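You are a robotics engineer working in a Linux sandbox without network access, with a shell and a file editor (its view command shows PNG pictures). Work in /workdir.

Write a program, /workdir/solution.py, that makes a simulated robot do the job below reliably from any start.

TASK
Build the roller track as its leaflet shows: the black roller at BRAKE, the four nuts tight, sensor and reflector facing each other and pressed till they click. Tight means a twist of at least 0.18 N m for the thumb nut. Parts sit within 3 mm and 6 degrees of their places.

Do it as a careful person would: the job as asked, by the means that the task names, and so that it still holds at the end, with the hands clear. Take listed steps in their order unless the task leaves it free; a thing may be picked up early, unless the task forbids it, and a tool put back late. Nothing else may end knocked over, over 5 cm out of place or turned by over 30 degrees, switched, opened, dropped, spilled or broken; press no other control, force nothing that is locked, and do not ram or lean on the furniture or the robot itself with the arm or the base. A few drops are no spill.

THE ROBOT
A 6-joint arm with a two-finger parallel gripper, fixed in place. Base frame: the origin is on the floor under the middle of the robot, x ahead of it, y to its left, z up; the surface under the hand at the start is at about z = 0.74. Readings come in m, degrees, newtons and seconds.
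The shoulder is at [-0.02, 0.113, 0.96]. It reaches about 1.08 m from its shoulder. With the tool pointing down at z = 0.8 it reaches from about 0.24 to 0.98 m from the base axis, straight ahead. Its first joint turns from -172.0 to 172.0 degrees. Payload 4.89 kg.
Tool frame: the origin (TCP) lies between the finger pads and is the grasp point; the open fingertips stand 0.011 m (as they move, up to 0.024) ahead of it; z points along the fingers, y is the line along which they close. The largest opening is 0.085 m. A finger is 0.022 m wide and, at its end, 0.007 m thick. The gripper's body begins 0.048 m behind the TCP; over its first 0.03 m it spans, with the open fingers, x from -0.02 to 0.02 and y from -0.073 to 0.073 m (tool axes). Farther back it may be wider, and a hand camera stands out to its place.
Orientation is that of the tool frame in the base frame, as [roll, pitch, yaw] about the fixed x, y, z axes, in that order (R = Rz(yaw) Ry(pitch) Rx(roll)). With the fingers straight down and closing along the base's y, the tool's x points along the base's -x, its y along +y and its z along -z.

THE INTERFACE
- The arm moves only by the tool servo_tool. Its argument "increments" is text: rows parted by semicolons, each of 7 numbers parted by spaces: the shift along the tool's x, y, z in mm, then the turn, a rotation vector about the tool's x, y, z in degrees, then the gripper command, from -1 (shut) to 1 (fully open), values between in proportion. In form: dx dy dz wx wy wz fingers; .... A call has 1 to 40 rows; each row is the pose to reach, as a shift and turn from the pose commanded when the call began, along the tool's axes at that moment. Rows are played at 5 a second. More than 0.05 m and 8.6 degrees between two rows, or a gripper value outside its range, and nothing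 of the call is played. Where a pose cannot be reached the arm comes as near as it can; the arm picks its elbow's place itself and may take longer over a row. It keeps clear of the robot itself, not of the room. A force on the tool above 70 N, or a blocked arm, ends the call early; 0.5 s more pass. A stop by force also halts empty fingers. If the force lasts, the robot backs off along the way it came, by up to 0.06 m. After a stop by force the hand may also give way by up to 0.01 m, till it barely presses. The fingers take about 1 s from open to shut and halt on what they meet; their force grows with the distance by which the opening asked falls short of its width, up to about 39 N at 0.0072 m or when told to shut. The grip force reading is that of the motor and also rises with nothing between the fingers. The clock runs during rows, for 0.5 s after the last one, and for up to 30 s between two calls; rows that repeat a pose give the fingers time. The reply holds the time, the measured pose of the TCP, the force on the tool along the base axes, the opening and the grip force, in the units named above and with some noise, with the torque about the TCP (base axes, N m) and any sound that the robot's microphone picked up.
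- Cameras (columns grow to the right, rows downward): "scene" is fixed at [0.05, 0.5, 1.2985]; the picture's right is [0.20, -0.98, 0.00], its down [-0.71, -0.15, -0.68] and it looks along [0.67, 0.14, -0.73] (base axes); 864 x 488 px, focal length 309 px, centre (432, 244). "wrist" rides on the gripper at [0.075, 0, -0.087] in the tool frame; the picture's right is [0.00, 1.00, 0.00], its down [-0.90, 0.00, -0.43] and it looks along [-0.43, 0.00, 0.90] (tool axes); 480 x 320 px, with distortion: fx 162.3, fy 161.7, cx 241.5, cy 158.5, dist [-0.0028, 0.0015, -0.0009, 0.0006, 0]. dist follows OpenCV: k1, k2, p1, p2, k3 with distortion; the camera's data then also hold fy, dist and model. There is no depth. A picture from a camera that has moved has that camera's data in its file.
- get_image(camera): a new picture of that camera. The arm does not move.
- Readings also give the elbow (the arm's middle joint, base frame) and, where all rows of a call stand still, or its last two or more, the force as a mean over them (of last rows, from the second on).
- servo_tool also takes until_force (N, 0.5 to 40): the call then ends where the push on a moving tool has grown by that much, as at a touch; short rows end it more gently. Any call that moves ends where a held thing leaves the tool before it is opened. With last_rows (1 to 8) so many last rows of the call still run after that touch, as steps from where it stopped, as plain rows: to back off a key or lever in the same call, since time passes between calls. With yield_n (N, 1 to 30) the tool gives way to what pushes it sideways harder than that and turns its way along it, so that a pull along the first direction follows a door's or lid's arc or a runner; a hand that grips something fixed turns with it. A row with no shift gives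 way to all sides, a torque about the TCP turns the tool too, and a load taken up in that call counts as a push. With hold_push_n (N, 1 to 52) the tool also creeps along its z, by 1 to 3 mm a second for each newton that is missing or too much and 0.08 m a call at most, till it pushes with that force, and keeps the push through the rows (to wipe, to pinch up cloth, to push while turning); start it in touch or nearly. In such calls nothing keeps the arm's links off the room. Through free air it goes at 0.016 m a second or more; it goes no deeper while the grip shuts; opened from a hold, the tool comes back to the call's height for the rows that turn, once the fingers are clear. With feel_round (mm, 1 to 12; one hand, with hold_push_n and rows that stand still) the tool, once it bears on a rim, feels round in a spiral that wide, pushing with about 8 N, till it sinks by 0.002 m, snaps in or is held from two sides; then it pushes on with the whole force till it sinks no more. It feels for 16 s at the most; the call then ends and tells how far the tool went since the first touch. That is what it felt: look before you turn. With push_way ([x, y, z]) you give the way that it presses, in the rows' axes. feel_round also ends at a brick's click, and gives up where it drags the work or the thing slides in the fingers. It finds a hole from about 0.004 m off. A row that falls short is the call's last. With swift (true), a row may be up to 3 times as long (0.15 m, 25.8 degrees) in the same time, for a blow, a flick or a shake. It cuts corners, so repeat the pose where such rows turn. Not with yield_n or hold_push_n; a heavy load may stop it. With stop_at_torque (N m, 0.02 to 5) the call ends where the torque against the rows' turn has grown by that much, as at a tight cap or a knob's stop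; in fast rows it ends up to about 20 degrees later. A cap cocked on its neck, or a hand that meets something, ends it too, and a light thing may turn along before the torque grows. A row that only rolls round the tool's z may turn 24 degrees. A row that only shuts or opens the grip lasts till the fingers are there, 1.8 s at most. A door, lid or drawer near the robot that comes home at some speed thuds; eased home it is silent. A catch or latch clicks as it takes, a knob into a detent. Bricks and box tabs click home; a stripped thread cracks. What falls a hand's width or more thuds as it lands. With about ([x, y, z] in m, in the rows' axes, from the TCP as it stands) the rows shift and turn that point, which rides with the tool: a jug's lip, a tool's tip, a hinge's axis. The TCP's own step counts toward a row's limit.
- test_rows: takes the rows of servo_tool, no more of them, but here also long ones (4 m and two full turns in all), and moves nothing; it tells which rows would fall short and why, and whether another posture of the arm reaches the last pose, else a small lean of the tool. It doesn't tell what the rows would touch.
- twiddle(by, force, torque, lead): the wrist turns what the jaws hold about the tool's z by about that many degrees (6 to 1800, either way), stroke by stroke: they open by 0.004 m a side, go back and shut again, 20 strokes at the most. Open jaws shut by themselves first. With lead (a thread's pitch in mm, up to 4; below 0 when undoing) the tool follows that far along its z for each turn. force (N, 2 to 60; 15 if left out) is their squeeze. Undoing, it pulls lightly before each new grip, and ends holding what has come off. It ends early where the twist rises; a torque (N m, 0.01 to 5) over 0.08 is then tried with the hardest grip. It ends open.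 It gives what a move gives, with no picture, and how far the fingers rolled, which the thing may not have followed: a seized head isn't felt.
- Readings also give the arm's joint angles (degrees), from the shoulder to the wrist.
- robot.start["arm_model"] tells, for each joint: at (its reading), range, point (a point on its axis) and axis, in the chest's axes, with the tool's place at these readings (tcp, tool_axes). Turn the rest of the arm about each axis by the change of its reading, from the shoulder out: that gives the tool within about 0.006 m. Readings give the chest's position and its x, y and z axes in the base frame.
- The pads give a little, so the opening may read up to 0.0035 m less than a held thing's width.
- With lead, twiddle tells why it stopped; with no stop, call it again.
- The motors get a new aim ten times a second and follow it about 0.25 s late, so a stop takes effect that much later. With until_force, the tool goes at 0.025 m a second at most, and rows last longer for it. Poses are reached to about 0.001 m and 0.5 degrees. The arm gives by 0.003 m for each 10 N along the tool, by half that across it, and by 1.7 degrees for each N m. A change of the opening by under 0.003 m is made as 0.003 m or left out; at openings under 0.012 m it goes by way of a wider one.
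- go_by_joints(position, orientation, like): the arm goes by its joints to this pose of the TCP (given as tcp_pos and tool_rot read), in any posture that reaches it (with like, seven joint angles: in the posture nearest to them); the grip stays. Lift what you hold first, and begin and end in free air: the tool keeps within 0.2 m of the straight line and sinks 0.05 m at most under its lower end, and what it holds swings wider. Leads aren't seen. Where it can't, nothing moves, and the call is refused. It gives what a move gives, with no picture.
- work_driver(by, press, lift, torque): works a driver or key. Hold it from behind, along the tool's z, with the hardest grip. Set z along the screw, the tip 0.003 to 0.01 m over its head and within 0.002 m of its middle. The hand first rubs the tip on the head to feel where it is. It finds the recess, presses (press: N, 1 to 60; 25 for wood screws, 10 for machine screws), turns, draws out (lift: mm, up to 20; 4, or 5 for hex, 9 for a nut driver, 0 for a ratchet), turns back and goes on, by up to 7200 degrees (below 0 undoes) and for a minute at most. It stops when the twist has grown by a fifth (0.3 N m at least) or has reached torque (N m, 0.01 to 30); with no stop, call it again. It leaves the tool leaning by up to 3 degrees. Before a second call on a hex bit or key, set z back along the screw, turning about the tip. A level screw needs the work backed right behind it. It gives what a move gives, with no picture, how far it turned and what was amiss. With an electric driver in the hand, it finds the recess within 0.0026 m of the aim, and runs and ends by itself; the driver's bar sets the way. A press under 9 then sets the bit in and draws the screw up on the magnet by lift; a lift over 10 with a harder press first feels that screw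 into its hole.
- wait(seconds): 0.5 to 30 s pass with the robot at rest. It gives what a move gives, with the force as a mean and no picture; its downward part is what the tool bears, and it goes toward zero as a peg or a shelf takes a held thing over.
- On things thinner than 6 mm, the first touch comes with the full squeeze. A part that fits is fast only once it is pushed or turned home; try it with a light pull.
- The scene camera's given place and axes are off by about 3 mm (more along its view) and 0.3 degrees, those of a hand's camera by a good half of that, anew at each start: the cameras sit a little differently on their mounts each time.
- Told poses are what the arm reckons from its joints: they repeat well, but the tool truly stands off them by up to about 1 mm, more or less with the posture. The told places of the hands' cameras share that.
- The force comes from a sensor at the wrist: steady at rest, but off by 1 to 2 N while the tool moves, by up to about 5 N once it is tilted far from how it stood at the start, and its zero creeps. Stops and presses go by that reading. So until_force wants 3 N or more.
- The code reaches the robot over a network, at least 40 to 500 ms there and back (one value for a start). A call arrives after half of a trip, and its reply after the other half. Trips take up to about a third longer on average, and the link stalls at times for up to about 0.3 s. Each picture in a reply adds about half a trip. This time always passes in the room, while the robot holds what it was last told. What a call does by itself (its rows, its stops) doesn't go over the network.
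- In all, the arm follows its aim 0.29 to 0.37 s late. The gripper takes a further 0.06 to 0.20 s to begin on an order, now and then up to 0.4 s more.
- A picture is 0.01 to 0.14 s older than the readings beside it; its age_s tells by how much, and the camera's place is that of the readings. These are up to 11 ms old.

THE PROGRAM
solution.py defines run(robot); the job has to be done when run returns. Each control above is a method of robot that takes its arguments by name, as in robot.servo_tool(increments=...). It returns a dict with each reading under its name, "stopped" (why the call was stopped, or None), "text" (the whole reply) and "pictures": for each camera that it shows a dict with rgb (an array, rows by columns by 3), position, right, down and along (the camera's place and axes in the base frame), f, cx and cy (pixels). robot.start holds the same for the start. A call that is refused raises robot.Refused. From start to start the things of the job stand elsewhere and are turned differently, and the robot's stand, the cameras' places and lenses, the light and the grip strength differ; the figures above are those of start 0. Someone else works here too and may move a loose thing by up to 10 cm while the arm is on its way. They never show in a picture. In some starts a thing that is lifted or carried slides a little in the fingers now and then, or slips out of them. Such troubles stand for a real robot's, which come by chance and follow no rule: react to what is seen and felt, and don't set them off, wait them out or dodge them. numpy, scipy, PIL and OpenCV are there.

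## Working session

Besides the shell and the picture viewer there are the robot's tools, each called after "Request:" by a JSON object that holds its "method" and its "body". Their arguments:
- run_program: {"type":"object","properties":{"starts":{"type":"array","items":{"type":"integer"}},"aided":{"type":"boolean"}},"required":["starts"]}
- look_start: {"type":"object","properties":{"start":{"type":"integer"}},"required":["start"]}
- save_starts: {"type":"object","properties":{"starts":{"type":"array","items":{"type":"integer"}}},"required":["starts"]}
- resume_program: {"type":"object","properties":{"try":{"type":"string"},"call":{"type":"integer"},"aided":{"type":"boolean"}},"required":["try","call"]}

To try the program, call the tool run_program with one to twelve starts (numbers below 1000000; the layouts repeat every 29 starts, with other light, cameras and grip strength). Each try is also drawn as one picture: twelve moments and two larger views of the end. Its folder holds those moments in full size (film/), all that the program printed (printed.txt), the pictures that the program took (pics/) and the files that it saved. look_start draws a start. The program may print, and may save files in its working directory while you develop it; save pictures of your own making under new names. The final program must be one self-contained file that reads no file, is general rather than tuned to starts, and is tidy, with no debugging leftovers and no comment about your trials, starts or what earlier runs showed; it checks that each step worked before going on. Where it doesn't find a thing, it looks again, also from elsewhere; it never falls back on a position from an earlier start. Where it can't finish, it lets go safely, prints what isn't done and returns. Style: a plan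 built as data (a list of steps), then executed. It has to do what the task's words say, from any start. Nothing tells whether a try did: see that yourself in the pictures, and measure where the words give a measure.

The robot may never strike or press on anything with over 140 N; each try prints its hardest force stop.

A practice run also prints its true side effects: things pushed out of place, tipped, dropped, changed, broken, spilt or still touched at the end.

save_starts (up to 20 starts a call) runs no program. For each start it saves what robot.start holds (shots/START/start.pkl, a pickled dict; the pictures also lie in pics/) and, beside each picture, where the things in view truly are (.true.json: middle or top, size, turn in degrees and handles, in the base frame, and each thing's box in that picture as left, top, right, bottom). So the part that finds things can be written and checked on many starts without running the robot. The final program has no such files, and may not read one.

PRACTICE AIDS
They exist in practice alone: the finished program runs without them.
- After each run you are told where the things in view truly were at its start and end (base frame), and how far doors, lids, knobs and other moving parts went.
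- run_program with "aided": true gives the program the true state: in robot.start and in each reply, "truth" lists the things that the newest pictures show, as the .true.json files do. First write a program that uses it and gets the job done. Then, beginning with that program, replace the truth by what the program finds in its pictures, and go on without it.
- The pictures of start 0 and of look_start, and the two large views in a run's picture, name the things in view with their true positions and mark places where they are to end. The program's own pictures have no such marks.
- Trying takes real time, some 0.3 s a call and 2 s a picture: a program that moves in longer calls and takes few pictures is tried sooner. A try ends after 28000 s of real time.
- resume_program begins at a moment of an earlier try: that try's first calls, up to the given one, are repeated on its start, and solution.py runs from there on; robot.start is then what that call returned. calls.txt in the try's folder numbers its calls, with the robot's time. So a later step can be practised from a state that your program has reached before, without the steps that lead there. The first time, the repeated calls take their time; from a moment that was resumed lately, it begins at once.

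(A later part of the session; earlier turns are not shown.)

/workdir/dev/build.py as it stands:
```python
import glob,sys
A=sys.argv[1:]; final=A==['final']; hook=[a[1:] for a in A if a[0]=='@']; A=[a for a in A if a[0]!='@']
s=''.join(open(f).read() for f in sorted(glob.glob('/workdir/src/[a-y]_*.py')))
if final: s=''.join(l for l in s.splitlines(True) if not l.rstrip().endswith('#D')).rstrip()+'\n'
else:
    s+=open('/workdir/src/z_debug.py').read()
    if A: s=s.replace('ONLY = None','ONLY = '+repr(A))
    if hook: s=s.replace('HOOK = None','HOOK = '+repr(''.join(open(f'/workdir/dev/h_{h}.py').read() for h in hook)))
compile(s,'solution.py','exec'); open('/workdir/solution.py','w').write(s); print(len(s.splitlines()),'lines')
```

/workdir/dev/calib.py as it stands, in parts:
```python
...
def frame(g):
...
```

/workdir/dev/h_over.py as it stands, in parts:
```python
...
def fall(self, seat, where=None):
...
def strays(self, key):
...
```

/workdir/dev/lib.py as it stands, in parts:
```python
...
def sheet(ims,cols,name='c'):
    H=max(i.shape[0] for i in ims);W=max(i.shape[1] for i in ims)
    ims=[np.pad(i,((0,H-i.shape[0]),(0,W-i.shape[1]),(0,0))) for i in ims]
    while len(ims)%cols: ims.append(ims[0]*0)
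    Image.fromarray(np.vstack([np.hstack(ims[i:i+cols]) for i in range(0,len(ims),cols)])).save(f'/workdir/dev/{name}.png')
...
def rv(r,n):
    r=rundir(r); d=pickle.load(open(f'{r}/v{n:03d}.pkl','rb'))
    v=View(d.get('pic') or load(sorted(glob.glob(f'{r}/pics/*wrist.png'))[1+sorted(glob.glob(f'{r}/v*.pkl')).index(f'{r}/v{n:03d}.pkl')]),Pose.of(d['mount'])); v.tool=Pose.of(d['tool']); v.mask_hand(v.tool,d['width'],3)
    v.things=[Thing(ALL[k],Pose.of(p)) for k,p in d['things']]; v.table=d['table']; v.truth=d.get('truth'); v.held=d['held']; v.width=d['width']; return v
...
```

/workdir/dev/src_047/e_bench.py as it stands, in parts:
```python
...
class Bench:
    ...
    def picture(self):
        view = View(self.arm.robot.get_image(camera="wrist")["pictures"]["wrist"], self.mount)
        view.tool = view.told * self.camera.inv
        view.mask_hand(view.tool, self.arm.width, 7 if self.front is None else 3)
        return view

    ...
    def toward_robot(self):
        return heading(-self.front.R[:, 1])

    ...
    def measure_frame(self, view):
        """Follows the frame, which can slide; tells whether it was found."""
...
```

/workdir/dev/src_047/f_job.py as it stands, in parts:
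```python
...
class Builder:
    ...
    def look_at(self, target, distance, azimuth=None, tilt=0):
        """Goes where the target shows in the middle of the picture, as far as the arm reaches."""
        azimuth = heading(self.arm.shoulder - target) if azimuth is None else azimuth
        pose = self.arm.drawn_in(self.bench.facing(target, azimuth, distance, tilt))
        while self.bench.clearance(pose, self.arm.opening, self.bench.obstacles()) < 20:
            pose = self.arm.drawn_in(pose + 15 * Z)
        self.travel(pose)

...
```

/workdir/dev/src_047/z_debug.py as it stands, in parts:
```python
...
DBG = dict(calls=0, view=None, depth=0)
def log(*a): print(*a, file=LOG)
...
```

Request:
{"method": "run_program", "body": {"starts": [0,1,2,3,4,5,6,7,8,9,10,11], "aided": true}}

```text
start 0: the program ran to its end; ended at 142 s after 74 calls; force stops 0; side effects: none; picture: runs/048_start0/film.png
truly, at the start (base frame, m): track frame middle [0.537, 0.594, 0.784], turned -45.0 degrees; black brake roller middle [0.337, 0.845, 0.761], turned -32.0 degrees; blue roller middle [0.235, 0.909, 0.761], turned -32.0 degrees; blue roller middle [0.286, 0.877, 0.761], turned -32.0 degrees; blue roller middle [0.388, 0.813, 0.761], turned -32.0 degrees; blue roller middle [0.722, 0.424, 0.761], turned -40.0 degrees; blue roller middle [0.769, 0.386, 0.761], turned -40.0 degrees; blue roller middle [0.815, 0.347, 0.761], turned -40.0 degrees; guide rail middle [0.375, 0.417, 0.748], turned -43.0 degrees; guide rail middle [0.456, 0.478, 0.748], turned -42.0 degrees; end stop middle [0.603, 0.167, 0.758], turned -47.0 degrees; thumb nut middle [0.179, 0.547, 0.747], turned -147.0 degrees; thumb nut middle [0.631, 0.126, 0.747], turned 108.0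 degrees; thumb nut middle [0.31, 0.631, 0.747], turned -115.0 degrees; thumb nut middle [0.735, 0.276, 0.747], turned 18.0 degrees; light sensor middle [0.584, 0.337, 0.751], turned -131.0 degrees
truly, at the end (base frame, m): track frame middle [0.537, 0.594, 0.784], turned -45.0 degrees; black brake roller middle [0.435, 0.698, 0.787], turned -45.0 degrees; blue roller middle [0.235, 0.91, 0.761], turned -34.0 degrees; blue roller middle [0.285, 0.877, 0.761], turned -34.0 degrees; blue roller middle [0.404, 0.775, 0.757], turned 174.0 degrees; blue roller middle [0.681, 0.46, 0.755], turned -46.0 degrees; blue roller middle [0.769, 0.386, 0.761], turned -40.0 degrees; blue roller middle [0.815, 0.347, 0.761], turned -40.0 degrees; guide rail middle [0.375, 0.417, 0.748], turned -43.0 degrees; guide rail middle [0.456, 0.478, 0.748], turned -42.0 degrees; end stop middle [0.603, 0.167, 0.758], turned -47.0 degrees; thumb nut middle [0.179, 0.547, 0.747], turned -147.0 degrees; thumb nut middle [0.631, 0.126, 0.747], turned 108.0 degrees; thumb nut middle [0.31, 0.631, 0.747], turned -115.0 degrees; thumb nut middle [0.735, 0.276, 0.747], turned 18.0 degrees; light sensor middle [0.584, 0.337, 0.751], turned -131.0 degrees
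The roller track is built.

start 1: the program ran to its end; ended at 180 s after 92 calls; force stops 0; side effects: none; picture: runs/048_start1/film.png
truly, at the start (base frame, m): track frame middle [0.576, 0.683, 0.784], turned -47.0 degrees; black brake roller middle [0.268, 0.886, 0.761], turned -7.0 degrees; blue roller middle [0.149, 0.9, 0.761], turned -7.0 degrees; blue roller middle [0.209, 0.893, 0.761], turned -7.0 degrees; blue roller middle [0.328, 0.879, 0.761], turned -7.0 degrees; blue roller middle [0.813, 0.538, 0.761], turned -42.0 degrees; blue roller middle [0.857, 0.498, 0.761], turned -42.0 degrees; blue roller middle [0.902, 0.458, 0.761], turned -42.0 degrees; guide rail middle [0.4, 0.513, 0.748], turned -44.0 degrees; guide rail middle [0.464, 0.542, 0.748], turned 128.0 degrees; end stop middle [0.524, 0.356, 0.758], turned -66.0 degrees; thumb nut middle [0.28, 0.705, 0.747], turned -65.0 degrees; thumb nut middle [0.644, 0.349, 0.747], turned -66.0 degrees; thumb nut middle [0.244, 0.646, 0.747], turned 127.0 degrees; thumb nut middle [0.77, 0.354, 0.747], turned 84.0 degrees; light sensor middle [0.694, 0.396, 0.751], turned 25.0 degrees
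truly, at the end (base frame, m): track frame middle [0.552, 0.649, 0.784], turned -46.0 degrees; black brake roller middle [0.451, 0.754, 0.787], turned -46.0 degrees; blue roller middle [0.149, 0.9, 0.761], turned -7.0 degrees; blue roller middle [0.209, 0.893, 0.761], turned -7.0 degrees; blue roller middle [0.328, 0.879, 0.761], turned -7.0 degrees; blue roller middle [0.746, 0.566, 0.755], turned 142.0 degrees; blue roller middle [0.857, 0.498, 0.761], turned -42.0 degrees; blue roller middle [0.492, 0.708, 0.755], turned 178.0 degrees; guide rail middle [0.4, 0.513, 0.748], turned -44.0 degrees; guide rail middle [0.464, 0.542, 0.748], turned 128.0 degrees; end stop middle [0.524, 0.356, 0.758], turned -66.0 degrees; thumb nut middle [0.28, 0.705, 0.747], turned -65.0 degrees; thumb nut middle [0.644, 0.349, 0.747], turned -66.0 degrees; thumb nut middle [0.244, 0.646, 0.747], turned 127.0 degrees; thumb nut middle [0.77, 0.354, 0.747], turned 84.0 degrees; light sensor middle [0.694, 0.396, 0.751], turned 25.0 degrees
The roller track is built.

start 2: the program ran to its end; ended at 386 s after 193 calls; force stops 0; side effects: none; picture: runs/048_start2/film.png
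truly, at the start (base frame, m): track frame middle [0.659, 0.539, 0.784], turned 135.0 degrees; black brake roller middle [0.42, 0.749, 0.761], turned -38.0 degrees; blue roller middle [0.325, 0.823, 0.761], turned -38.0 degrees; blue roller middle [0.373, 0.786, 0.761], turned -38.0 degrees; blue roller middle [0.467, 0.712, 0.761], turned -38.0 degrees; blue roller middle [0.838, 0.332, 0.761], turned -35.0 degrees; blue roller middle [0.887, 0.297, 0.761], turned -35.0 degrees; blue roller middle [0.936, 0.263, 0.761], turned -35.0 degrees; guide rail middle [0.484, 0.366, 0.748], turned -43.0 degrees; guide rail middle [0.521, 0.461, 0.748], turned -47.0 degrees; end stop middle [0.744, 0.252, 0.758], turned 103.0 degrees; thumb nut middle [0.271, 0.514, 0.747], turned -89.0 degrees; thumb nut middle [0.697, 0.135, 0.747], turned 27.0 degrees; thumb nut middle [0.333, 0.564, 0.747], turned -11.0 degrees; thumb nut middle [0.925, 0.149, 0.747], turned 7.0 degrees; light sensor middle [0.655, 0.283, 0.751], turned -104.0 degrees
truly, at the end (base frame, m): track frame middle [0.659, 0.539, 0.784], turned 135.0 degrees; black brake roller middle [0.762, 0.436, 0.787], turned -45.0 degrees; blue roller middle [0.457, 0.699, 0.761], turned -37.0 degrees; blue roller middle [0.698, 0.501, 0.787], turned -45.0 degrees; blue roller middle [0.665, 0.535, 0.787], turned -45.0 degrees; blue roller middle [0.73, 0.469, 0.787], turned -45.0 degrees; blue roller middle [0.633, 0.567, 0.787], turned -45.0 degrees; blue roller middle [0.681, 0.518, 0.805], turned -45.0 degrees; guide rail middle [0.484, 0.366, 0.748], turned -43.0 degrees; guide rail middle [0.521, 0.461, 0.748], turned -47.0 degrees; end stop middle [0.744, 0.252, 0.758], turned 103.0 degrees; thumb nut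 middle [0.271, 0.514, 0.747], turned -89.0 degrees; thumb nut middle [0.697, 0.135, 0.747], turned 27.0 degrees; thumb nut middle [0.333, 0.564, 0.747], turned -11.0 degrees; thumb nut middle [0.925, 0.149, 0.747], turned 7.0 degrees; light sensor middle [0.655, 0.283, 0.751], turned -104.0 degrees
lay in the blue roller 3: stopped in row 5: the held thing left the tool
lay in the blue roller 3: stopped in row 8: the held thing left the tool
The roller track is built.

start 3: the program ran to its end; ended at 148 s after 74 calls; force stops 0; side effects: none; picture: runs/048_start3/film.png
truly, at the start (base frame, m): track frame middle [0.604, 0.46, 0.784], turned 129.0 degrees; black brake roller middle [0.385, 0.729, 0.761], turned -40.0 degrees; blue roller middle [0.292, 0.806, 0.761], turned -40.0 degrees; blue roller middle [0.338, 0.768, 0.761], turned -40.0 degrees; blue roller middle [0.431, 0.691, 0.761], turned -40.0 degrees; blue roller middle [0.8, 0.312, 0.761], turned -49.0 degrees; blue roller middle [0.839, 0.267, 0.761], turned -49.0 degrees; blue roller middle [0.878, 0.221, 0.761], turned -49.0 degrees; guide rail middle [0.475, 0.323, 0.748], turned -44.0 degrees; guide rail middle [0.491, 0.357, 0.748], turned -46.0 degrees; end stop middle [0.985, 0.136, 0.758], turned 76.0 degrees; thumb nut middle [0.252, 0.534, 0.747], turned 144.0 degrees; thumb nut middle [0.717, 0.042, 0.747], turned 135.0 degrees; thumb nut middle [0.324, 0.54, 0.747], turned 142.0 degrees; thumb nut middle [0.679, 0.105, 0.747], turned -152.0 degrees; light sensor middle [0.643, 0.184, 0.751], turned 91.0 degrees
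truly, at the end (base frame, m): track frame middle [0.604, 0.46, 0.784], turned 129.0 degrees; black brake roller middle [0.697, 0.347, 0.787], turned -51.0 degrees; blue roller middle [0.292, 0.806, 0.761], turned -40.0 degrees; blue roller middle [0.338, 0.768, 0.761], turned -40.0 degrees; blue roller middle [0.431, 0.691, 0.761], turned -40.0 degrees; blue roller middle [0.792, 0.304, 0.761], turned -49.0 degrees; blue roller middle [0.781, 0.293, 0.79], turned -54.0 degrees; blue roller middle [0.879, 0.22, 0.761], turned -49.0 degrees; guide rail middle [0.475, 0.323, 0.748], turned -44.0 degrees; guide rail middle [0.491, 0.357, 0.748], turned -46.0 degrees; thumb nut middle [0.252, 0.534, 0.747], turned 144.0 degrees; thumb nut middle [0.717, 0.042, 0.747], turned 135.0 degrees; thumb nut middle [0.324, 0.54, 0.747], turned 142.0 degrees; thumb nut middle [0.679, 0.105, 0.747], turned -152.0 degrees; light sensor middle [0.643, 0.184, 0.751], turned 91.0 degrees; reflector middle [0.729, 0.19, 0.762], turned -26.0 degrees
The roller track is built.

start 4: the program ran to its end; ended at 214 s after 99 calls; force stops 0; side effects: none; picture: runs/048_start4/film.png
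truly, at the start (base frame, m): track frame middle [0.704, 0.518, 0.784], turned -48.0 degrees; black brake roller middle [0.501, 0.755, 0.761], turned -32.0 degrees; blue roller middle [0.4, 0.819, 0.761], turned -32.0 degrees; blue roller middle [0.451, 0.787, 0.761], turned -32.0 degrees; blue roller middle [0.552, 0.722, 0.761], turned -32.0 degrees; blue roller middle [0.931, 0.384, 0.761], turned -48.0 degrees; blue roller middle [0.971, 0.34, 0.761], turned -48.0 degrees; blue roller middle [1.011, 0.296, 0.761], turned -48.0 degrees; guide rail middle [0.511, 0.389, 0.748], turned -43.0 degrees; guide rail middle [0.503, 0.479, 0.748], turned -45.0 degrees; end stop middle [0.808, 0.033, 0.758], turned 37.0 degrees; thumb nut middle [0.359, 0.524, 0.747], turned -66.0 degrees; thumb nut middle [0.859, 0.124, 0.747], turned -107.0 degrees; thumb nut middle [0.403, 0.68, 0.747], turned 172.0 degrees; thumb nut middle [0.765, 0.161, 0.747], turned 3.0 degrees; light sensor middle [0.743, 0.266, 0.751], turned -175.0 degrees
truly, at the end (base frame, m): track frame middle [0.688, 0.506, 0.784], turned -48.0 degrees; black brake roller middle [0.588, 0.614, 0.787], turned -48.0 degrees; blue roller middle [0.4, 0.819, 0.761], turned -32.0 degrees; blue roller middle [0.451, 0.787, 0.761], turned -32.0 degrees; blue roller middle [0.552, 0.722, 0.761], turned -32.0 degrees; blue roller middle [0.879, 0.385, 0.755], turned 133.0 degrees; blue roller middle [0.726, 0.457, 0.761], turned 10.0 degrees; blue roller middle [0.62, 0.58, 0.787], turned -48.0 degrees; guide rail middle [0.511, 0.389, 0.748], turned -43.0 degrees; guide rail middle [0.503, 0.479, 0.748], turned -45.0 degrees; end stop middle [0.808, 0.033, 0.758], turned 37.0 degrees; thumb nut middle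 [0.359, 0.524, 0.747], turned -66.0 degrees; thumb nut middle [0.859, 0.124, 0.747], turned -107.0 degrees; thumb nut middle [0.403, 0.68, 0.747], turned 172.0 degrees; thumb nut middle [0.765, 0.161, 0.747], turned 3.0 degrees; light sensor middle [0.743, 0.266, 0.751], turned -175.0 degrees
The roller track is built.

start 5: the program ran to its end; ended at 250 s after 130 calls; force stops 0; side effects: none; picture: runs/048_start5/film.png
truly, at the start (base frame, m): track frame middle [0.569, 0.521, 0.784], turned -44.0 degrees; black brake roller middle [0.253, 0.738, 0.761], turned -53.0 degrees; blue roller middle [0.181, 0.834, 0.761], turned -53.0 degrees; blue roller middle [0.217, 0.786, 0.761], turned -53.0 degrees; blue roller middle [0.289, 0.69, 0.761], turned -53.0 degrees; blue roller middle [0.833, 0.412, 0.761], turned -67.0 degrees; blue roller middle [0.856, 0.357, 0.761], turned -67.0 degrees; blue roller middle [0.879, 0.302, 0.761], turned -67.0 degrees; guide rail middle [0.448, 0.327, 0.748], turned 135.0 degrees; guide rail middle [0.445, 0.428, 0.748], turned -43.0 degrees; end stop middle [0.675, 0.135, 0.758], turned -52.0 degrees; thumb nut middle [0.27, 0.553, 0.747], turned 18.0 degrees; thumb nut middle [0.857, 0.117, 0.747], turned 29.0 degrees; thumb nut middle [0.365, 0.672, 0.747], turned 130.0 degrees; thumb nut middle [0.752, 0.276, 0.747], turned -97.0 degrees; light sensor middle [0.588, 0.262, 0.751], turned 43.0 degrees
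truly, at the end (base frame, m): track frame middle [0.569, 0.521, 0.784], turned -44.0 degrees; black brake roller middle [0.465, 0.623, 0.787], turned -44.0 degrees; blue roller middle [0.181, 0.834, 0.761], turned -53.0 degrees; blue roller middle [0.217, 0.786, 0.761], turned -53.0 degrees; blue roller middle [0.457, 0.576, 0.816], turned 179.0 degrees; blue roller middle [0.531, 0.559, 0.787], turned -44.0 degrees; blue roller middle [0.498, 0.591, 0.787], turned -44.0 degrees; blue roller middle [0.752, 0.375, 0.755], turned -38.0 degrees; guide rail middle [0.448, 0.327, 0.748], turned 135.0 degrees; guide rail middle [0.445, 0.428, 0.748], turned -43.0 degrees; end stop middle [0.675, 0.135, 0.758], turned -52.0 degrees; thumb nut middle [0.27, 0.553, 0.747], turned 18.0 degrees; thumb nut middle [0.857, 0.117, 0.747], turned 29.0 degrees; thumb nut middle [0.365, 0.672, 0.747], turned 130.0 degrees; thumb nut middle [0.752, 0.276, 0.747], turned -97.0 degrees; light sensor middle [0.588, 0.262, 0.751], turned 43.0 degrees
lay in the blue roller 2: stopped in row 5: the held thing left the tool
The roller track is built.

start 6: the program ran to its end; ended at 289 s after 140 calls; force stops 0; side effects: none; picture: runs/048_start6/film.png
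truly, at the start (base frame, m): track frame middle [0.558, 0.537, 0.784], turned -39.0 degrees; black brake roller middle [0.364, 0.831, 0.761], turned -61.0 degrees; blue roller middle [0.307, 0.936, 0.761], turned -61.0 degrees; blue roller middle [0.335, 0.884, 0.761], turned -61.0 degrees; blue roller middle [0.393, 0.778, 0.761], turned -61.0 degrees; blue roller middle [0.778, 0.362, 0.761], turned -67.0 degrees; blue roller middle [0.801, 0.307, 0.761], turned -67.0 degrees; blue roller middle [0.824, 0.251, 0.761], turned -67.0 degrees; guide rail middle [0.432, 0.31, 0.748], turned -40.0 degrees; guide rail middle [0.419, 0.454, 0.748], turned -43.0 degrees; end stop middle [0.702, 0.123, 0.758], turned 134.0 degrees; thumb nut middle [0.247, 0.549, 0.747], turned 121.0 degrees; thumb nut middle [0.891, 0.149, 0.747], turned 135.0 degrees; thumb nut middle [0.306, 0.49, 0.747], turned 173.0 degrees; thumb nut middle [0.669, 0.173, 0.747], turned 11.0 degrees; light sensor middle [0.656, 0.298, 0.751], turned 72.0 degrees
truly, at the end (base frame, m): track frame middle [0.558, 0.537, 0.784], turned -39.0 degrees; black brake roller middle [0.445, 0.629, 0.787], turned -39.0 degrees; blue roller middle [0.481, 0.6, 0.787], turned -39.0 degrees; blue roller middle [0.335, 0.885, 0.761], turned -61.0 degrees; blue roller middle [0.517, 0.572, 0.787], turned -39.0 degrees; blue roller middle [0.552, 0.543, 0.787], turned -39.0 degrees; blue roller middle [0.779, 0.397, 0.755], turned -67.0 degrees; blue roller middle [0.704, 0.406, 0.755], turned -39.0 degrees; guide rail middle [0.432, 0.31, 0.748], turned -40.0 degrees; guide rail middle [0.419, 0.454, 0.748], turned -43.0 degrees; end stop middle [0.702, 0.123, 0.758], turned 134.0 degrees; thumb nut middle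 [0.247, 0.549, 0.747], turned 121.0 degrees; thumb nut middle [0.891, 0.149, 0.747], turned 135.0 degrees; thumb nut middle [0.306, 0.49, 0.747], turned 173.0 degrees; thumb nut middle [0.669, 0.173, 0.747], turned 11.0 degrees; light sensor middle [0.656, 0.298, 0.751], turned 72.0 degrees
The roller track is built.

start 7: the program ran to its end; ended at 148 s after 66 calls; force stops 0; side effects: none; picture: runs/048_start7/film.png
truly, at the start (base frame, m): track frame middle [0.536, 0.656, 0.784], turned -49.0 degrees; black brake roller middle [0.19, 0.805, 0.761], turned -67.0 degrees; blue roller middle [0.143, 0.915, 0.761], turned -67.0 degrees; blue roller middle [0.166, 0.86, 0.761], turned -67.0 degrees; blue roller middle [0.213, 0.749, 0.761], turned -67.0 degrees; blue roller middle [0.711, 0.456, 0.761], turned -43.0 degrees; blue roller middle [0.755, 0.415, 0.761], turned -43.0 degrees; blue roller middle [0.799, 0.373, 0.761], turned -43.0 degrees; guide rail middle [0.319, 0.523, 0.748], turned 137.0 degrees; guide rail middle [0.426, 0.525, 0.748], turned -44.0 degrees; end stop middle [0.737, 0.242, 0.758], turned -79.0 degrees; thumb nut middle [0.111, 0.665, 0.747], turned -148.0 degrees; thumb nut middle [0.604, 0.337, 0.747], turned -131.0 degrees; thumb nut middle [0.287, 0.693, 0.747], turned -118.0 degrees; thumb nut middle [0.634, 0.226, 0.747], turned 24.0 degrees; light sensor middle [0.556, 0.368, 0.751], turned 113.0 degrees
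truly, at the end (base frame, m): track frame middle [0.533, 0.65, 0.784], turned -49.0 degrees; black brake roller middle [0.344, 0.758, 0.755], turned -58.0 degrees; blue roller middle [0.143, 0.915, 0.761], turned -67.0 degrees; blue roller middle [0.166, 0.86, 0.761], turned -67.0 degrees; blue roller middle [0.213, 0.749, 0.761], turned -67.0 degrees; blue roller middle [0.667, 0.506, 0.755], turned 132.0 degrees; blue roller middle [0.755, 0.415, 0.761], turned -43.0 degrees; blue roller middle [0.799, 0.373, 0.761], turned -43.0 degrees; guide rail middle [0.319, 0.523, 0.748], turned 137.0 degrees; guide rail middle [0.426, 0.525, 0.748], turned -44.0 degrees; end stop middle [0.737, 0.242, 0.758], turned -79.0 degrees; thumb nut middle [0.111, 0.665, 0.747], turned -148.0 degrees; thumb nut middle [0.604, 0.337, 0.747], turned -131.0 degrees; thumb nut middle [0.287, 0.693, 0.747], turned -118.0 degrees; thumb nut middle [0.634, 0.226, 0.747], turned 24.0 degrees; light sensor middle [0.556, 0.368, 0.751], turned 113.0 degrees
The roller track is built.

start 8: the program ran to its end; ended at 155 s after 64 calls; force stops 0; side effects: none; picture: runs/048_start8/film.png
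truly, at the start (base frame, m): track frame middle [0.676, 0.582, 0.784], turned -44.0 degrees; black brake roller middle [0.417, 0.774, 0.761], turned -37.0 degrees; blue roller middle [0.321, 0.845, 0.761], turned -37.0 degrees; blue roller middle [0.369, 0.809, 0.761], turned -37.0 degrees; blue roller middle [0.466, 0.738, 0.761], turned -37.0 degrees; blue roller middle [0.923, 0.46, 0.761], turned -31.0 degrees; blue roller middle [0.974, 0.429, 0.761], turned -31.0 degrees; blue roller middle [1.026, 0.397, 0.761], turned -31.0 degrees; guide rail middle [0.585, 0.346, 0.748], turned -56.0 degrees; guide rail middle [0.428, 0.413, 0.748], turned -45.0 degrees; end stop middle [0.763, 0.153, 0.758], turned 47.0 degrees; thumb nut middle [0.418, 0.498, 0.747], turned 5.0 degrees; thumb nut middle [0.849, 0.1, 0.747], turned -151.0 degrees; thumb nut middle [0.487, 0.577, 0.747], turned -35.0 degrees; thumb nut middle [0.881, 0.213, 0.747], turned -56.0 degrees; light sensor middle [0.764, 0.326, 0.751], turned -50.0 degrees
truly, at the end (base frame, m): track frame middle [0.647, 0.555, 0.784], turned -44.0 degrees; black brake roller middle [0.499, 0.694, 0.755], turned -56.0 degrees; blue roller middle [0.32, 0.846, 0.761], turned -37.0 degrees; blue roller middle [0.368, 0.81, 0.761], turned -37.0 degrees; blue roller middle [0.463, 0.738, 0.761], turned -37.0 degrees; blue roller middle [0.925, 0.458, 0.761], turned -31.0 degrees; blue roller middle [0.842, 0.486, 0.755], turned 16.0 degrees; blue roller middle [1.028, 0.397, 0.761], turned -31.0 degrees; guide rail middle [0.585, 0.346, 0.748], turned -56.0 degrees; guide rail middle [0.428, 0.413, 0.748], turned -45.0 degrees; end stop middle [0.763, 0.153, 0.758], turned 47.0 degrees; thumb nut middle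 [0.418, 0.498, 0.747], turned 5.0 degrees; thumb nut middle [0.487, 0.577, 0.747], turned -35.0 degrees; thumb nut middle [0.881, 0.213, 0.747], turned -56.0 degrees; reflector middle [0.881, 0.306, 0.75], turned 81.0 degrees; roller track leaflet middle [0.828, 0.762, 0.873], turned -46.0 degrees
The roller track is built.

start 9: the program ran to its end; ended at 283 s after 140 calls; force stops 0; side effects: none; picture: runs/048_start9/film.png
truly, at the start (base frame, m): track frame middle [0.548, 0.56, 0.784], turned -46.0 degrees; black brake roller middle [0.282, 0.753, 0.761], turned -62.0 degrees; blue roller middle [0.225, 0.859, 0.761], turned -62.0 degrees; blue roller middle [0.254, 0.806, 0.761], turned -62.0 degrees; blue roller middle [0.311, 0.701, 0.761], turned -62.0 degrees; blue roller middle [0.741, 0.359, 0.761], turned -44.0 degrees; blue roller middle [0.784, 0.317, 0.761], turned -44.0 degrees; blue roller middle [0.827, 0.275, 0.761], turned -44.0 degrees; guide rail middle [0.408, 0.324, 0.748], turned 134.0 degrees; guide rail middle [0.512, 0.334, 0.748], turned 134.0 degrees; end stop middle [0.58, 0.198, 0.758], turned 34.0 degrees; thumb nut middle [0.243, 0.513, 0.747], turned -110.0 degrees; thumb nut middle [0.682, 0.144, 0.747], turned -111.0 degrees; thumb nut middle [0.376, 0.528, 0.747], turned 61.0 degrees; thumb nut middle [0.781, 0.151, 0.747], turned 171.0 degrees; light sensor middle [0.622, 0.304, 0.751], turned 55.0 degrees
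truly, at the end (base frame, m): track frame middle [0.548, 0.56, 0.784], turned -46.0 degrees; black brake roller middle [0.448, 0.666, 0.787], turned -46.0 degrees; blue roller middle [0.225, 0.859, 0.761], turned -62.0 degrees; blue roller middle [0.254, 0.806, 0.761], turned -62.0 degrees; blue roller middle [0.512, 0.6, 0.787], turned -46.0 degrees; blue roller middle [0.481, 0.633, 0.787], turned -46.0 degrees; blue roller middle [0.632, 0.471, 0.801], turned -52.0 degrees; blue roller middle [0.68, 0.415, 0.755], turned -46.0 degrees; guide rail middle [0.408, 0.324, 0.748], turned 134.0 degrees; guide rail middle [0.512, 0.334, 0.748], turned 134.0 degrees; end stop middle [0.58, 0.198, 0.758], turned 34.0 degrees; thumb nut middle [0.243, 0.513, 0.747], turned -110.0 degrees; thumb nut middle [0.682, 0.144, 0.747], turned -111.0 degrees; thumb nut middle [0.376, 0.528, 0.747], turned 61.0 degrees; light sensor middle [0.622, 0.304, 0.751], turned 55.0 degrees; roller track leaflet middle [0.718, 0.738, 0.873], turned -48.0 degrees
lay in the blue roller 1: stopped in row 5: the held thing left the tool
The roller track is built.

start 10: the program ran to its end; ended at 250 s after 126 calls; force stops 0; side effects: none; picture: runs/048_start10/film.png
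truly, at the start (base frame, m): track frame middle [0.674, 0.529, 0.784], turned -46.0 degrees; black brake roller middle [0.463, 0.793, 0.761], turned -44.0 degrees; blue roller middle [0.377, 0.876, 0.761], turned -44.0 degrees; blue roller middle [0.42, 0.835, 0.761], turned -44.0 degrees; blue roller middle [0.506, 0.751, 0.761], turned -44.0 degrees; blue roller middle [0.891, 0.391, 0.761], turned -38.0 degrees; blue roller middle [0.939, 0.354, 0.761], turned -38.0 degrees; blue roller middle [0.986, 0.317, 0.761], turned -38.0 degrees; guide rail middle [0.487, 0.417, 0.748], turned -52.0 degrees; guide rail middle [0.608, 0.407, 0.748], turned -46.0 degrees; end stop middle [0.725, 0.185, 0.758], turned -38.0 degrees; thumb nut middle [0.325, 0.546, 0.747], turned 84.0 degrees; thumb nut middle [0.794, 0.105, 0.747], turned -94.0 degrees; thumb nut middle [0.386, 0.646, 0.747], turned -170.0 degrees; thumb nut middle [0.847, 0.149, 0.747], turned -30.0 degrees; light sensor middle [0.854, 0.26, 0.751], turned 131.0 degrees
truly, at the end (base frame, m): track frame middle [0.67, 0.525, 0.784], turned -46.0 degrees; black brake roller middle [0.568, 0.631, 0.787], turned -46.0 degrees; blue roller middle [0.377, 0.876, 0.761], turned -44.0 degrees; blue roller middle [0.42, 0.835, 0.761], turned -44.0 degrees; blue roller middle [0.546, 0.717, 0.755], turned -44.0 degrees; blue roller middle [0.634, 0.564, 0.787], turned -46.0 degrees; blue roller middle [0.836, 0.414, 0.755], turned 134.0 degrees; blue roller middle [0.601, 0.598, 0.787], turned -46.0 degrees; guide rail middle [0.487, 0.417, 0.748], turned -52.0 degrees; guide rail middle [0.608, 0.407, 0.748], turned -46.0 degrees; end stop middle [0.725, 0.185, 0.758], turned -38.0 degrees; thumb nut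 middle [0.325, 0.546, 0.747], turned 84.0 degrees; thumb nut middle [0.794, 0.105, 0.747], turned -94.0 degrees; thumb nut middle [0.386, 0.646, 0.747], turned -170.0 degrees; thumb nut middle [0.847, 0.149, 0.747], turned -30.0 degrees; light sensor middle [0.854, 0.26, 0.751], turned 131.0 degrees
The roller track is built.

start 11: the program ran to its end; ended at 362 s after 171 calls; force stops 0; side effects: none; picture: runs/048_start11/film.png
truly, at the start (base frame, m): track frame middle [0.592, 0.493, 0.784], turned -41.0 degrees; black brake roller middle [0.362, 0.752, 0.761], turned -51.0 degrees; blue roller middle [0.287, 0.845, 0.761], turned -51.0 degrees; blue roller middle [0.324, 0.798, 0.761], turned -51.0 degrees; blue roller middle [0.4, 0.705, 0.761], turned -51.0 degrees; blue roller middle [0.805, 0.298, 0.761], turned -33.0 degrees; blue roller middle [0.856, 0.265, 0.761], turned -33.0 degrees; blue roller middle [0.906, 0.232, 0.761], turned -33.0 degrees; guide rail middle [0.428, 0.326, 0.748], turned -43.0 degrees; guide rail middle [0.468, 0.402, 0.748], turned -51.0 degrees; end stop middle [0.623, 0.183, 0.758], turned -48.0 degrees; thumb nut middle [0.285, 0.514, 0.747], turned -85.0 degrees; thumb nut middle [0.675, 0.054, 0.747], turned 16.0 degrees; thumb nut middle [0.294, 0.58, 0.747], turned -162.0 degrees; thumb nut middle [0.857, 0.081, 0.747], turned -107.0 degrees; light sensor middle [0.666, 0.257, 0.751], turned -164.0 degrees
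truly, at the end (base frame, m): track frame middle [0.592, 0.493, 0.784], turned -41.0 degrees; black brake roller middle [0.482, 0.59, 0.787], turned -41.0 degrees; blue roller middle [0.287, 0.845, 0.761], turned -51.0 degrees; blue roller middle [0.324, 0.798, 0.761], turned -51.0 degrees; blue roller middle [0.517, 0.559, 0.787], turned -41.0 degrees; blue roller middle [0.552, 0.529, 0.787], turned -41.0 degrees; blue roller middle [0.691, 0.408, 0.787], turned 139.0 degrees; blue roller middle [0.672, 0.159, 0.755], turned 11.0 degrees; guide rail middle [0.428, 0.326, 0.748], turned -43.0 degrees; guide rail middle [0.468, 0.402, 0.748], turned -51.0 degrees; end stop middle [0.614, 0.18, 0.758], turned -45.0 degrees; thumb nut middle [0.285, 0.514, 0.747], turned -85.0 degrees; thumb nut middle [0.675, 0.054, 0.747], turned 16.0 degrees; thumb nut middle [0.294, 0.58, 0.747], turned -162.0 degrees; thumb nut middle [0.857, 0.081, 0.747], turned -107.0 degrees; light sensor middle [0.666, 0.257, 0.751], turned -164.0 degrees
drop: stopped in row 8: the held thing left the tool
drop: stopped in row 7: the held thing left the tool
The roller track is built.
```

```bash
cd /workdir; grep -H "^DROP" runs/048_*/log.txt | sed 's/runs.048_//; s/.log.txt//' | cut -c1-220; grep -l Traceback runs/048_*/log.txt
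```

```text
start0:DROP 1 [112.   8. 164.] [50, 52, 54, 56] [('blue ', [195, 10, 16], 0, 90)]
start0:DROP 1 [-103.   18.  164.] [68, 70, 72, 74] [('blue ', [-224, 33, 18], -140, 93), ('blue ', [195, 10, 16], 0, 90)]
start1:DROP 1 [-93.  -5. 164.] [68, 70, 72, 74] [('blue ', [-85, -2, 16], -135, 90)]
start1:DROP 1 [149.  53. 164.] [86, 88, 90, 92] [('blue ', [193, 84, 16], -171, 90), ('blue ', [-85, -3, 16], -135, 90)]
start10:DROP 3 [150.  33. 164.] [102, 104, 106, 108] [('blue ', [195, 42, 15], -180, 90)]
start10:DROP 3 [-80.  18. 164.] [120, 122, 124, 126] [('blue ', [-224, 43, 15], 2, 90), ('blue ', [195, 42, 15], -180, 90)]
start11:DROP 3 [ 59.   1. 164.] [147, 149, 151, 153] [('blue ', [130, 2, 46], -180, 90)]
start11:DROP 3 [186.   3. 164.] [165, 167, 169, 171] [('blue ', [130, 2, 46], -180, 90), ('blue ', [280, -198, 14], 52, 90)]
start2:DROP 5 [ 56.  -1. 164.] [169, 171, 173, 175] [('blue ', [-32, -1, 65], -180, 90)]
start2:DROP 5 [153.   2. 164.] [187, 189, 191, 193] [('blue ', [-32, -1, 65], -180, 90)]
start3:DROP 1 [-152.  -24.  164.] [50, 52, 54, 56] []
start3:DROP 1 [-177.  -30.  164.] [68, 70, 72, 74] [('blue ', [-241, -32, 50], 177, 90)]
start4:DROP 2 [ 18.  13. 164.] [75, 77, 79, 81] [('blue ', [63, -4, 21], 58, 97)]
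start4:DROP 2 [100.  21. 164.] [93, 95, 97, 99] [('blue ', [219, 60, 15], -179, 90), ('blue ', [63, -4, 21], 58, 97)]
start5:DROP 3 [-36.  -8. 164.] [106, 108, 110, 112] [('blue ', [-119, -39, 76], -137, 91)]
start5:DROP 3 [140.  17. 164.] [124, 126, 128, 130] [('blue ', [-119, -39, 76], -137, 91), ('blue ', [232, 22, 15], 6, 90)]
start6:DROP 4 [146. -17. 164.] [116, 118, 120, 122] [('blue ', [208, -10, 15], 179, 90)]
start6:DROP 4 [154.  -3. 164.] [134, 136, 138, 140] [('blue ', [260, 29, 15], -28, 90), ('blue ', [196, -11, 15], 0, 90)]
start7:DROP 0 [-170.  -20.  164.] [40, 42, 44, 46] [('black', [-205, -72, 15], -9, 90)]
start7:DROP 0 [128.   4. 164.] [60, 62, 64, 66] [('black', [-205, -72, 15], -9, 90), ('blue ', [197, 8, 15], -179, 90)]
start8:DROP 0 [-146.    0.  164.] [40, 42, 44, 46] [('black', [-203, -1, 15], -12, 90)]
start8:DROP 0 [164.  66. 164.] [58, 60, 62, 64] [('black', [-203, -1, 15], -12, 90), ('blue ', [188, 85, 15], 60, 90)]
start9:DROP 3 [ 64.   1. 164.] [116, 118, 120, 122] [('blue ', [122, 0, 62], -6, 86)]
start9:DROP 3 [104.   1. 164.] [134, 136, 138, 140] [('blue ', [122, 0, 62], -6, 86), ('blue ', [196, -4, 16], 0, 90)]
```

```bash
cd /workdir/dev; rm -f c.png; cat > t51.py <<'E'
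from lib import *
ims=[]
for s,ns in ((2,(171,173,175)),(5,(108,110,112)),(9,(136,138,140)),(4,(95,97,99))):
    for n in ns:
        v=rv(f'048_start{s}',n); im=v.rgb.clip(0,255).astype(np.uint8)[:260].copy(); cv2.putText(im,f'{s}:{n}',(4,16),0,.55,(255,0,255),1); ims.append(im)
sheet(ims,3)
E
python3 t51.py
```

```text
(no output)
```

View /workdir/dev/c.png

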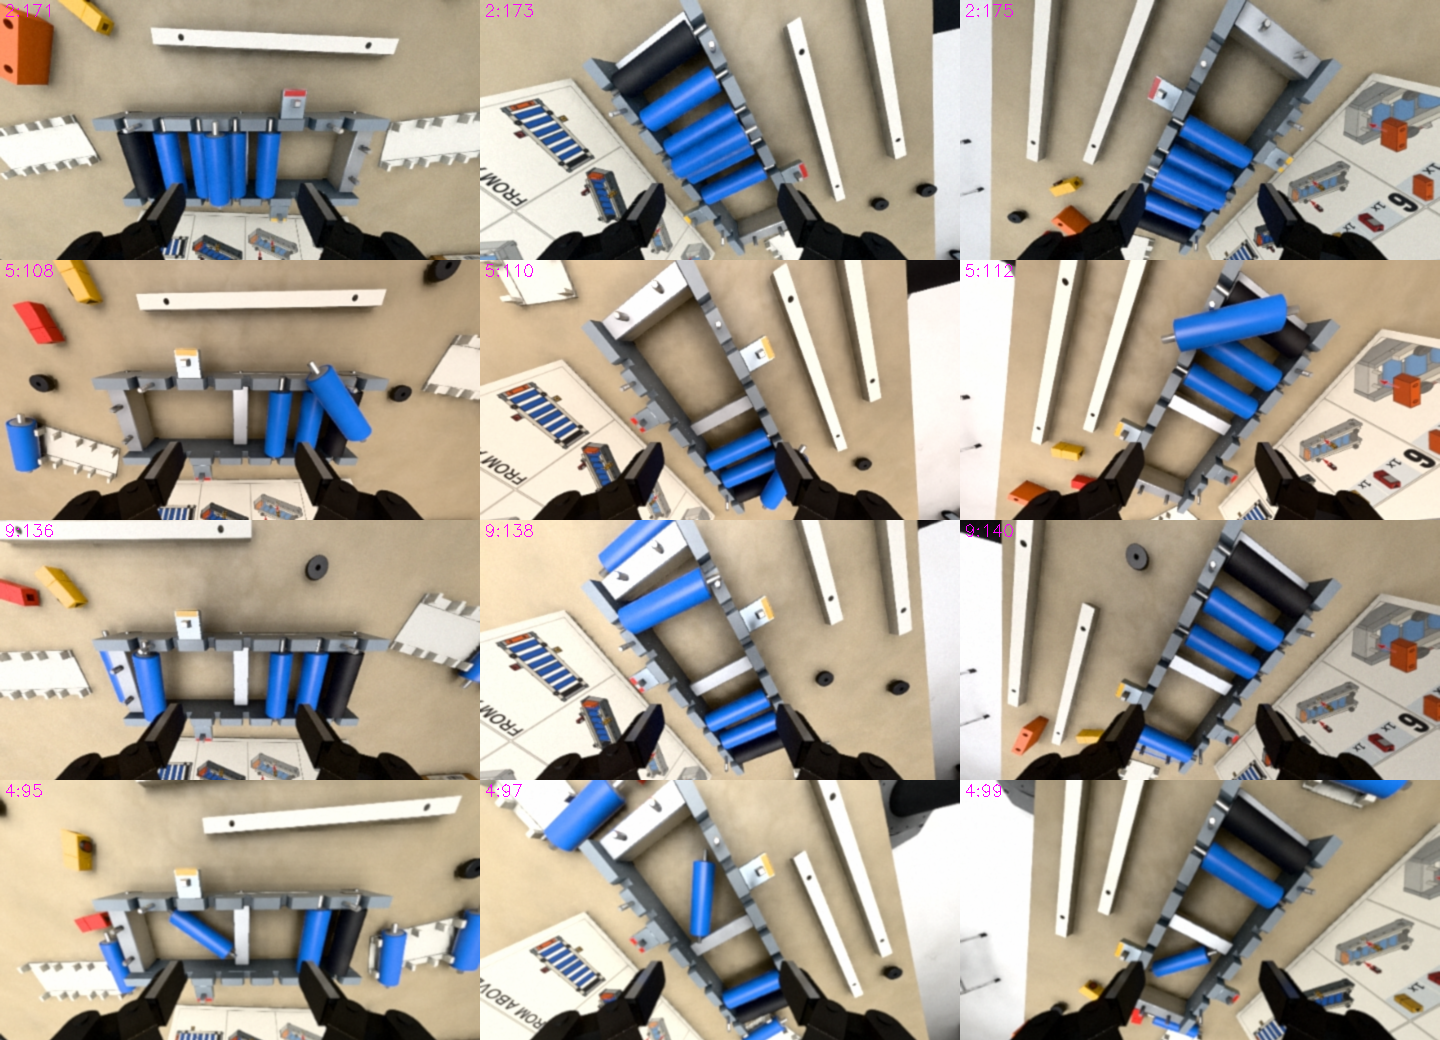

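```bash
cd /workdir/dev; cat > h_smalldata.py <<'E'
LOOKS = ((-110, -20, -45), (-110, 60, 70), (110, 60, -70), (110, -20, 45))
def drop_test(self, seat):
    arm, bench = self.arm, self.bench
    spot = fall(self, seat); arm.opening = 85; ns = []
    self.look_at(bench.frame((0, 0, 45)), 330, bench.toward_robot()); bench.measure_frame(bench.picture()); ns.append(DBG["calls"])
    seen = []
    for x, y, swing in LOOKS:
        self.look_at(bench.front((x, y, 30)), 250, bench.toward_robot() + swing); bench.picture(); ns.append(DBG["calls"])
        seen += [s for s in strays(self, seat.kind.name.split()[-1]) if s not in seen and abs(s[1][0]) < 330 and abs(s[1][1]) < 200]
    log("DROP", seat.kind.name, np.round(spot), ns, seen)
_plan0 = plan
def plan():
    P = _plan0(); random.seed(time.time())
    return P[:13] + [("drop", drop_test, s[2]) for s in P[13:] if len(s) > 2 and s[1] is Builder.mount]
E
python3 build.py @over @smalldata
```

```text
1666 lines
```

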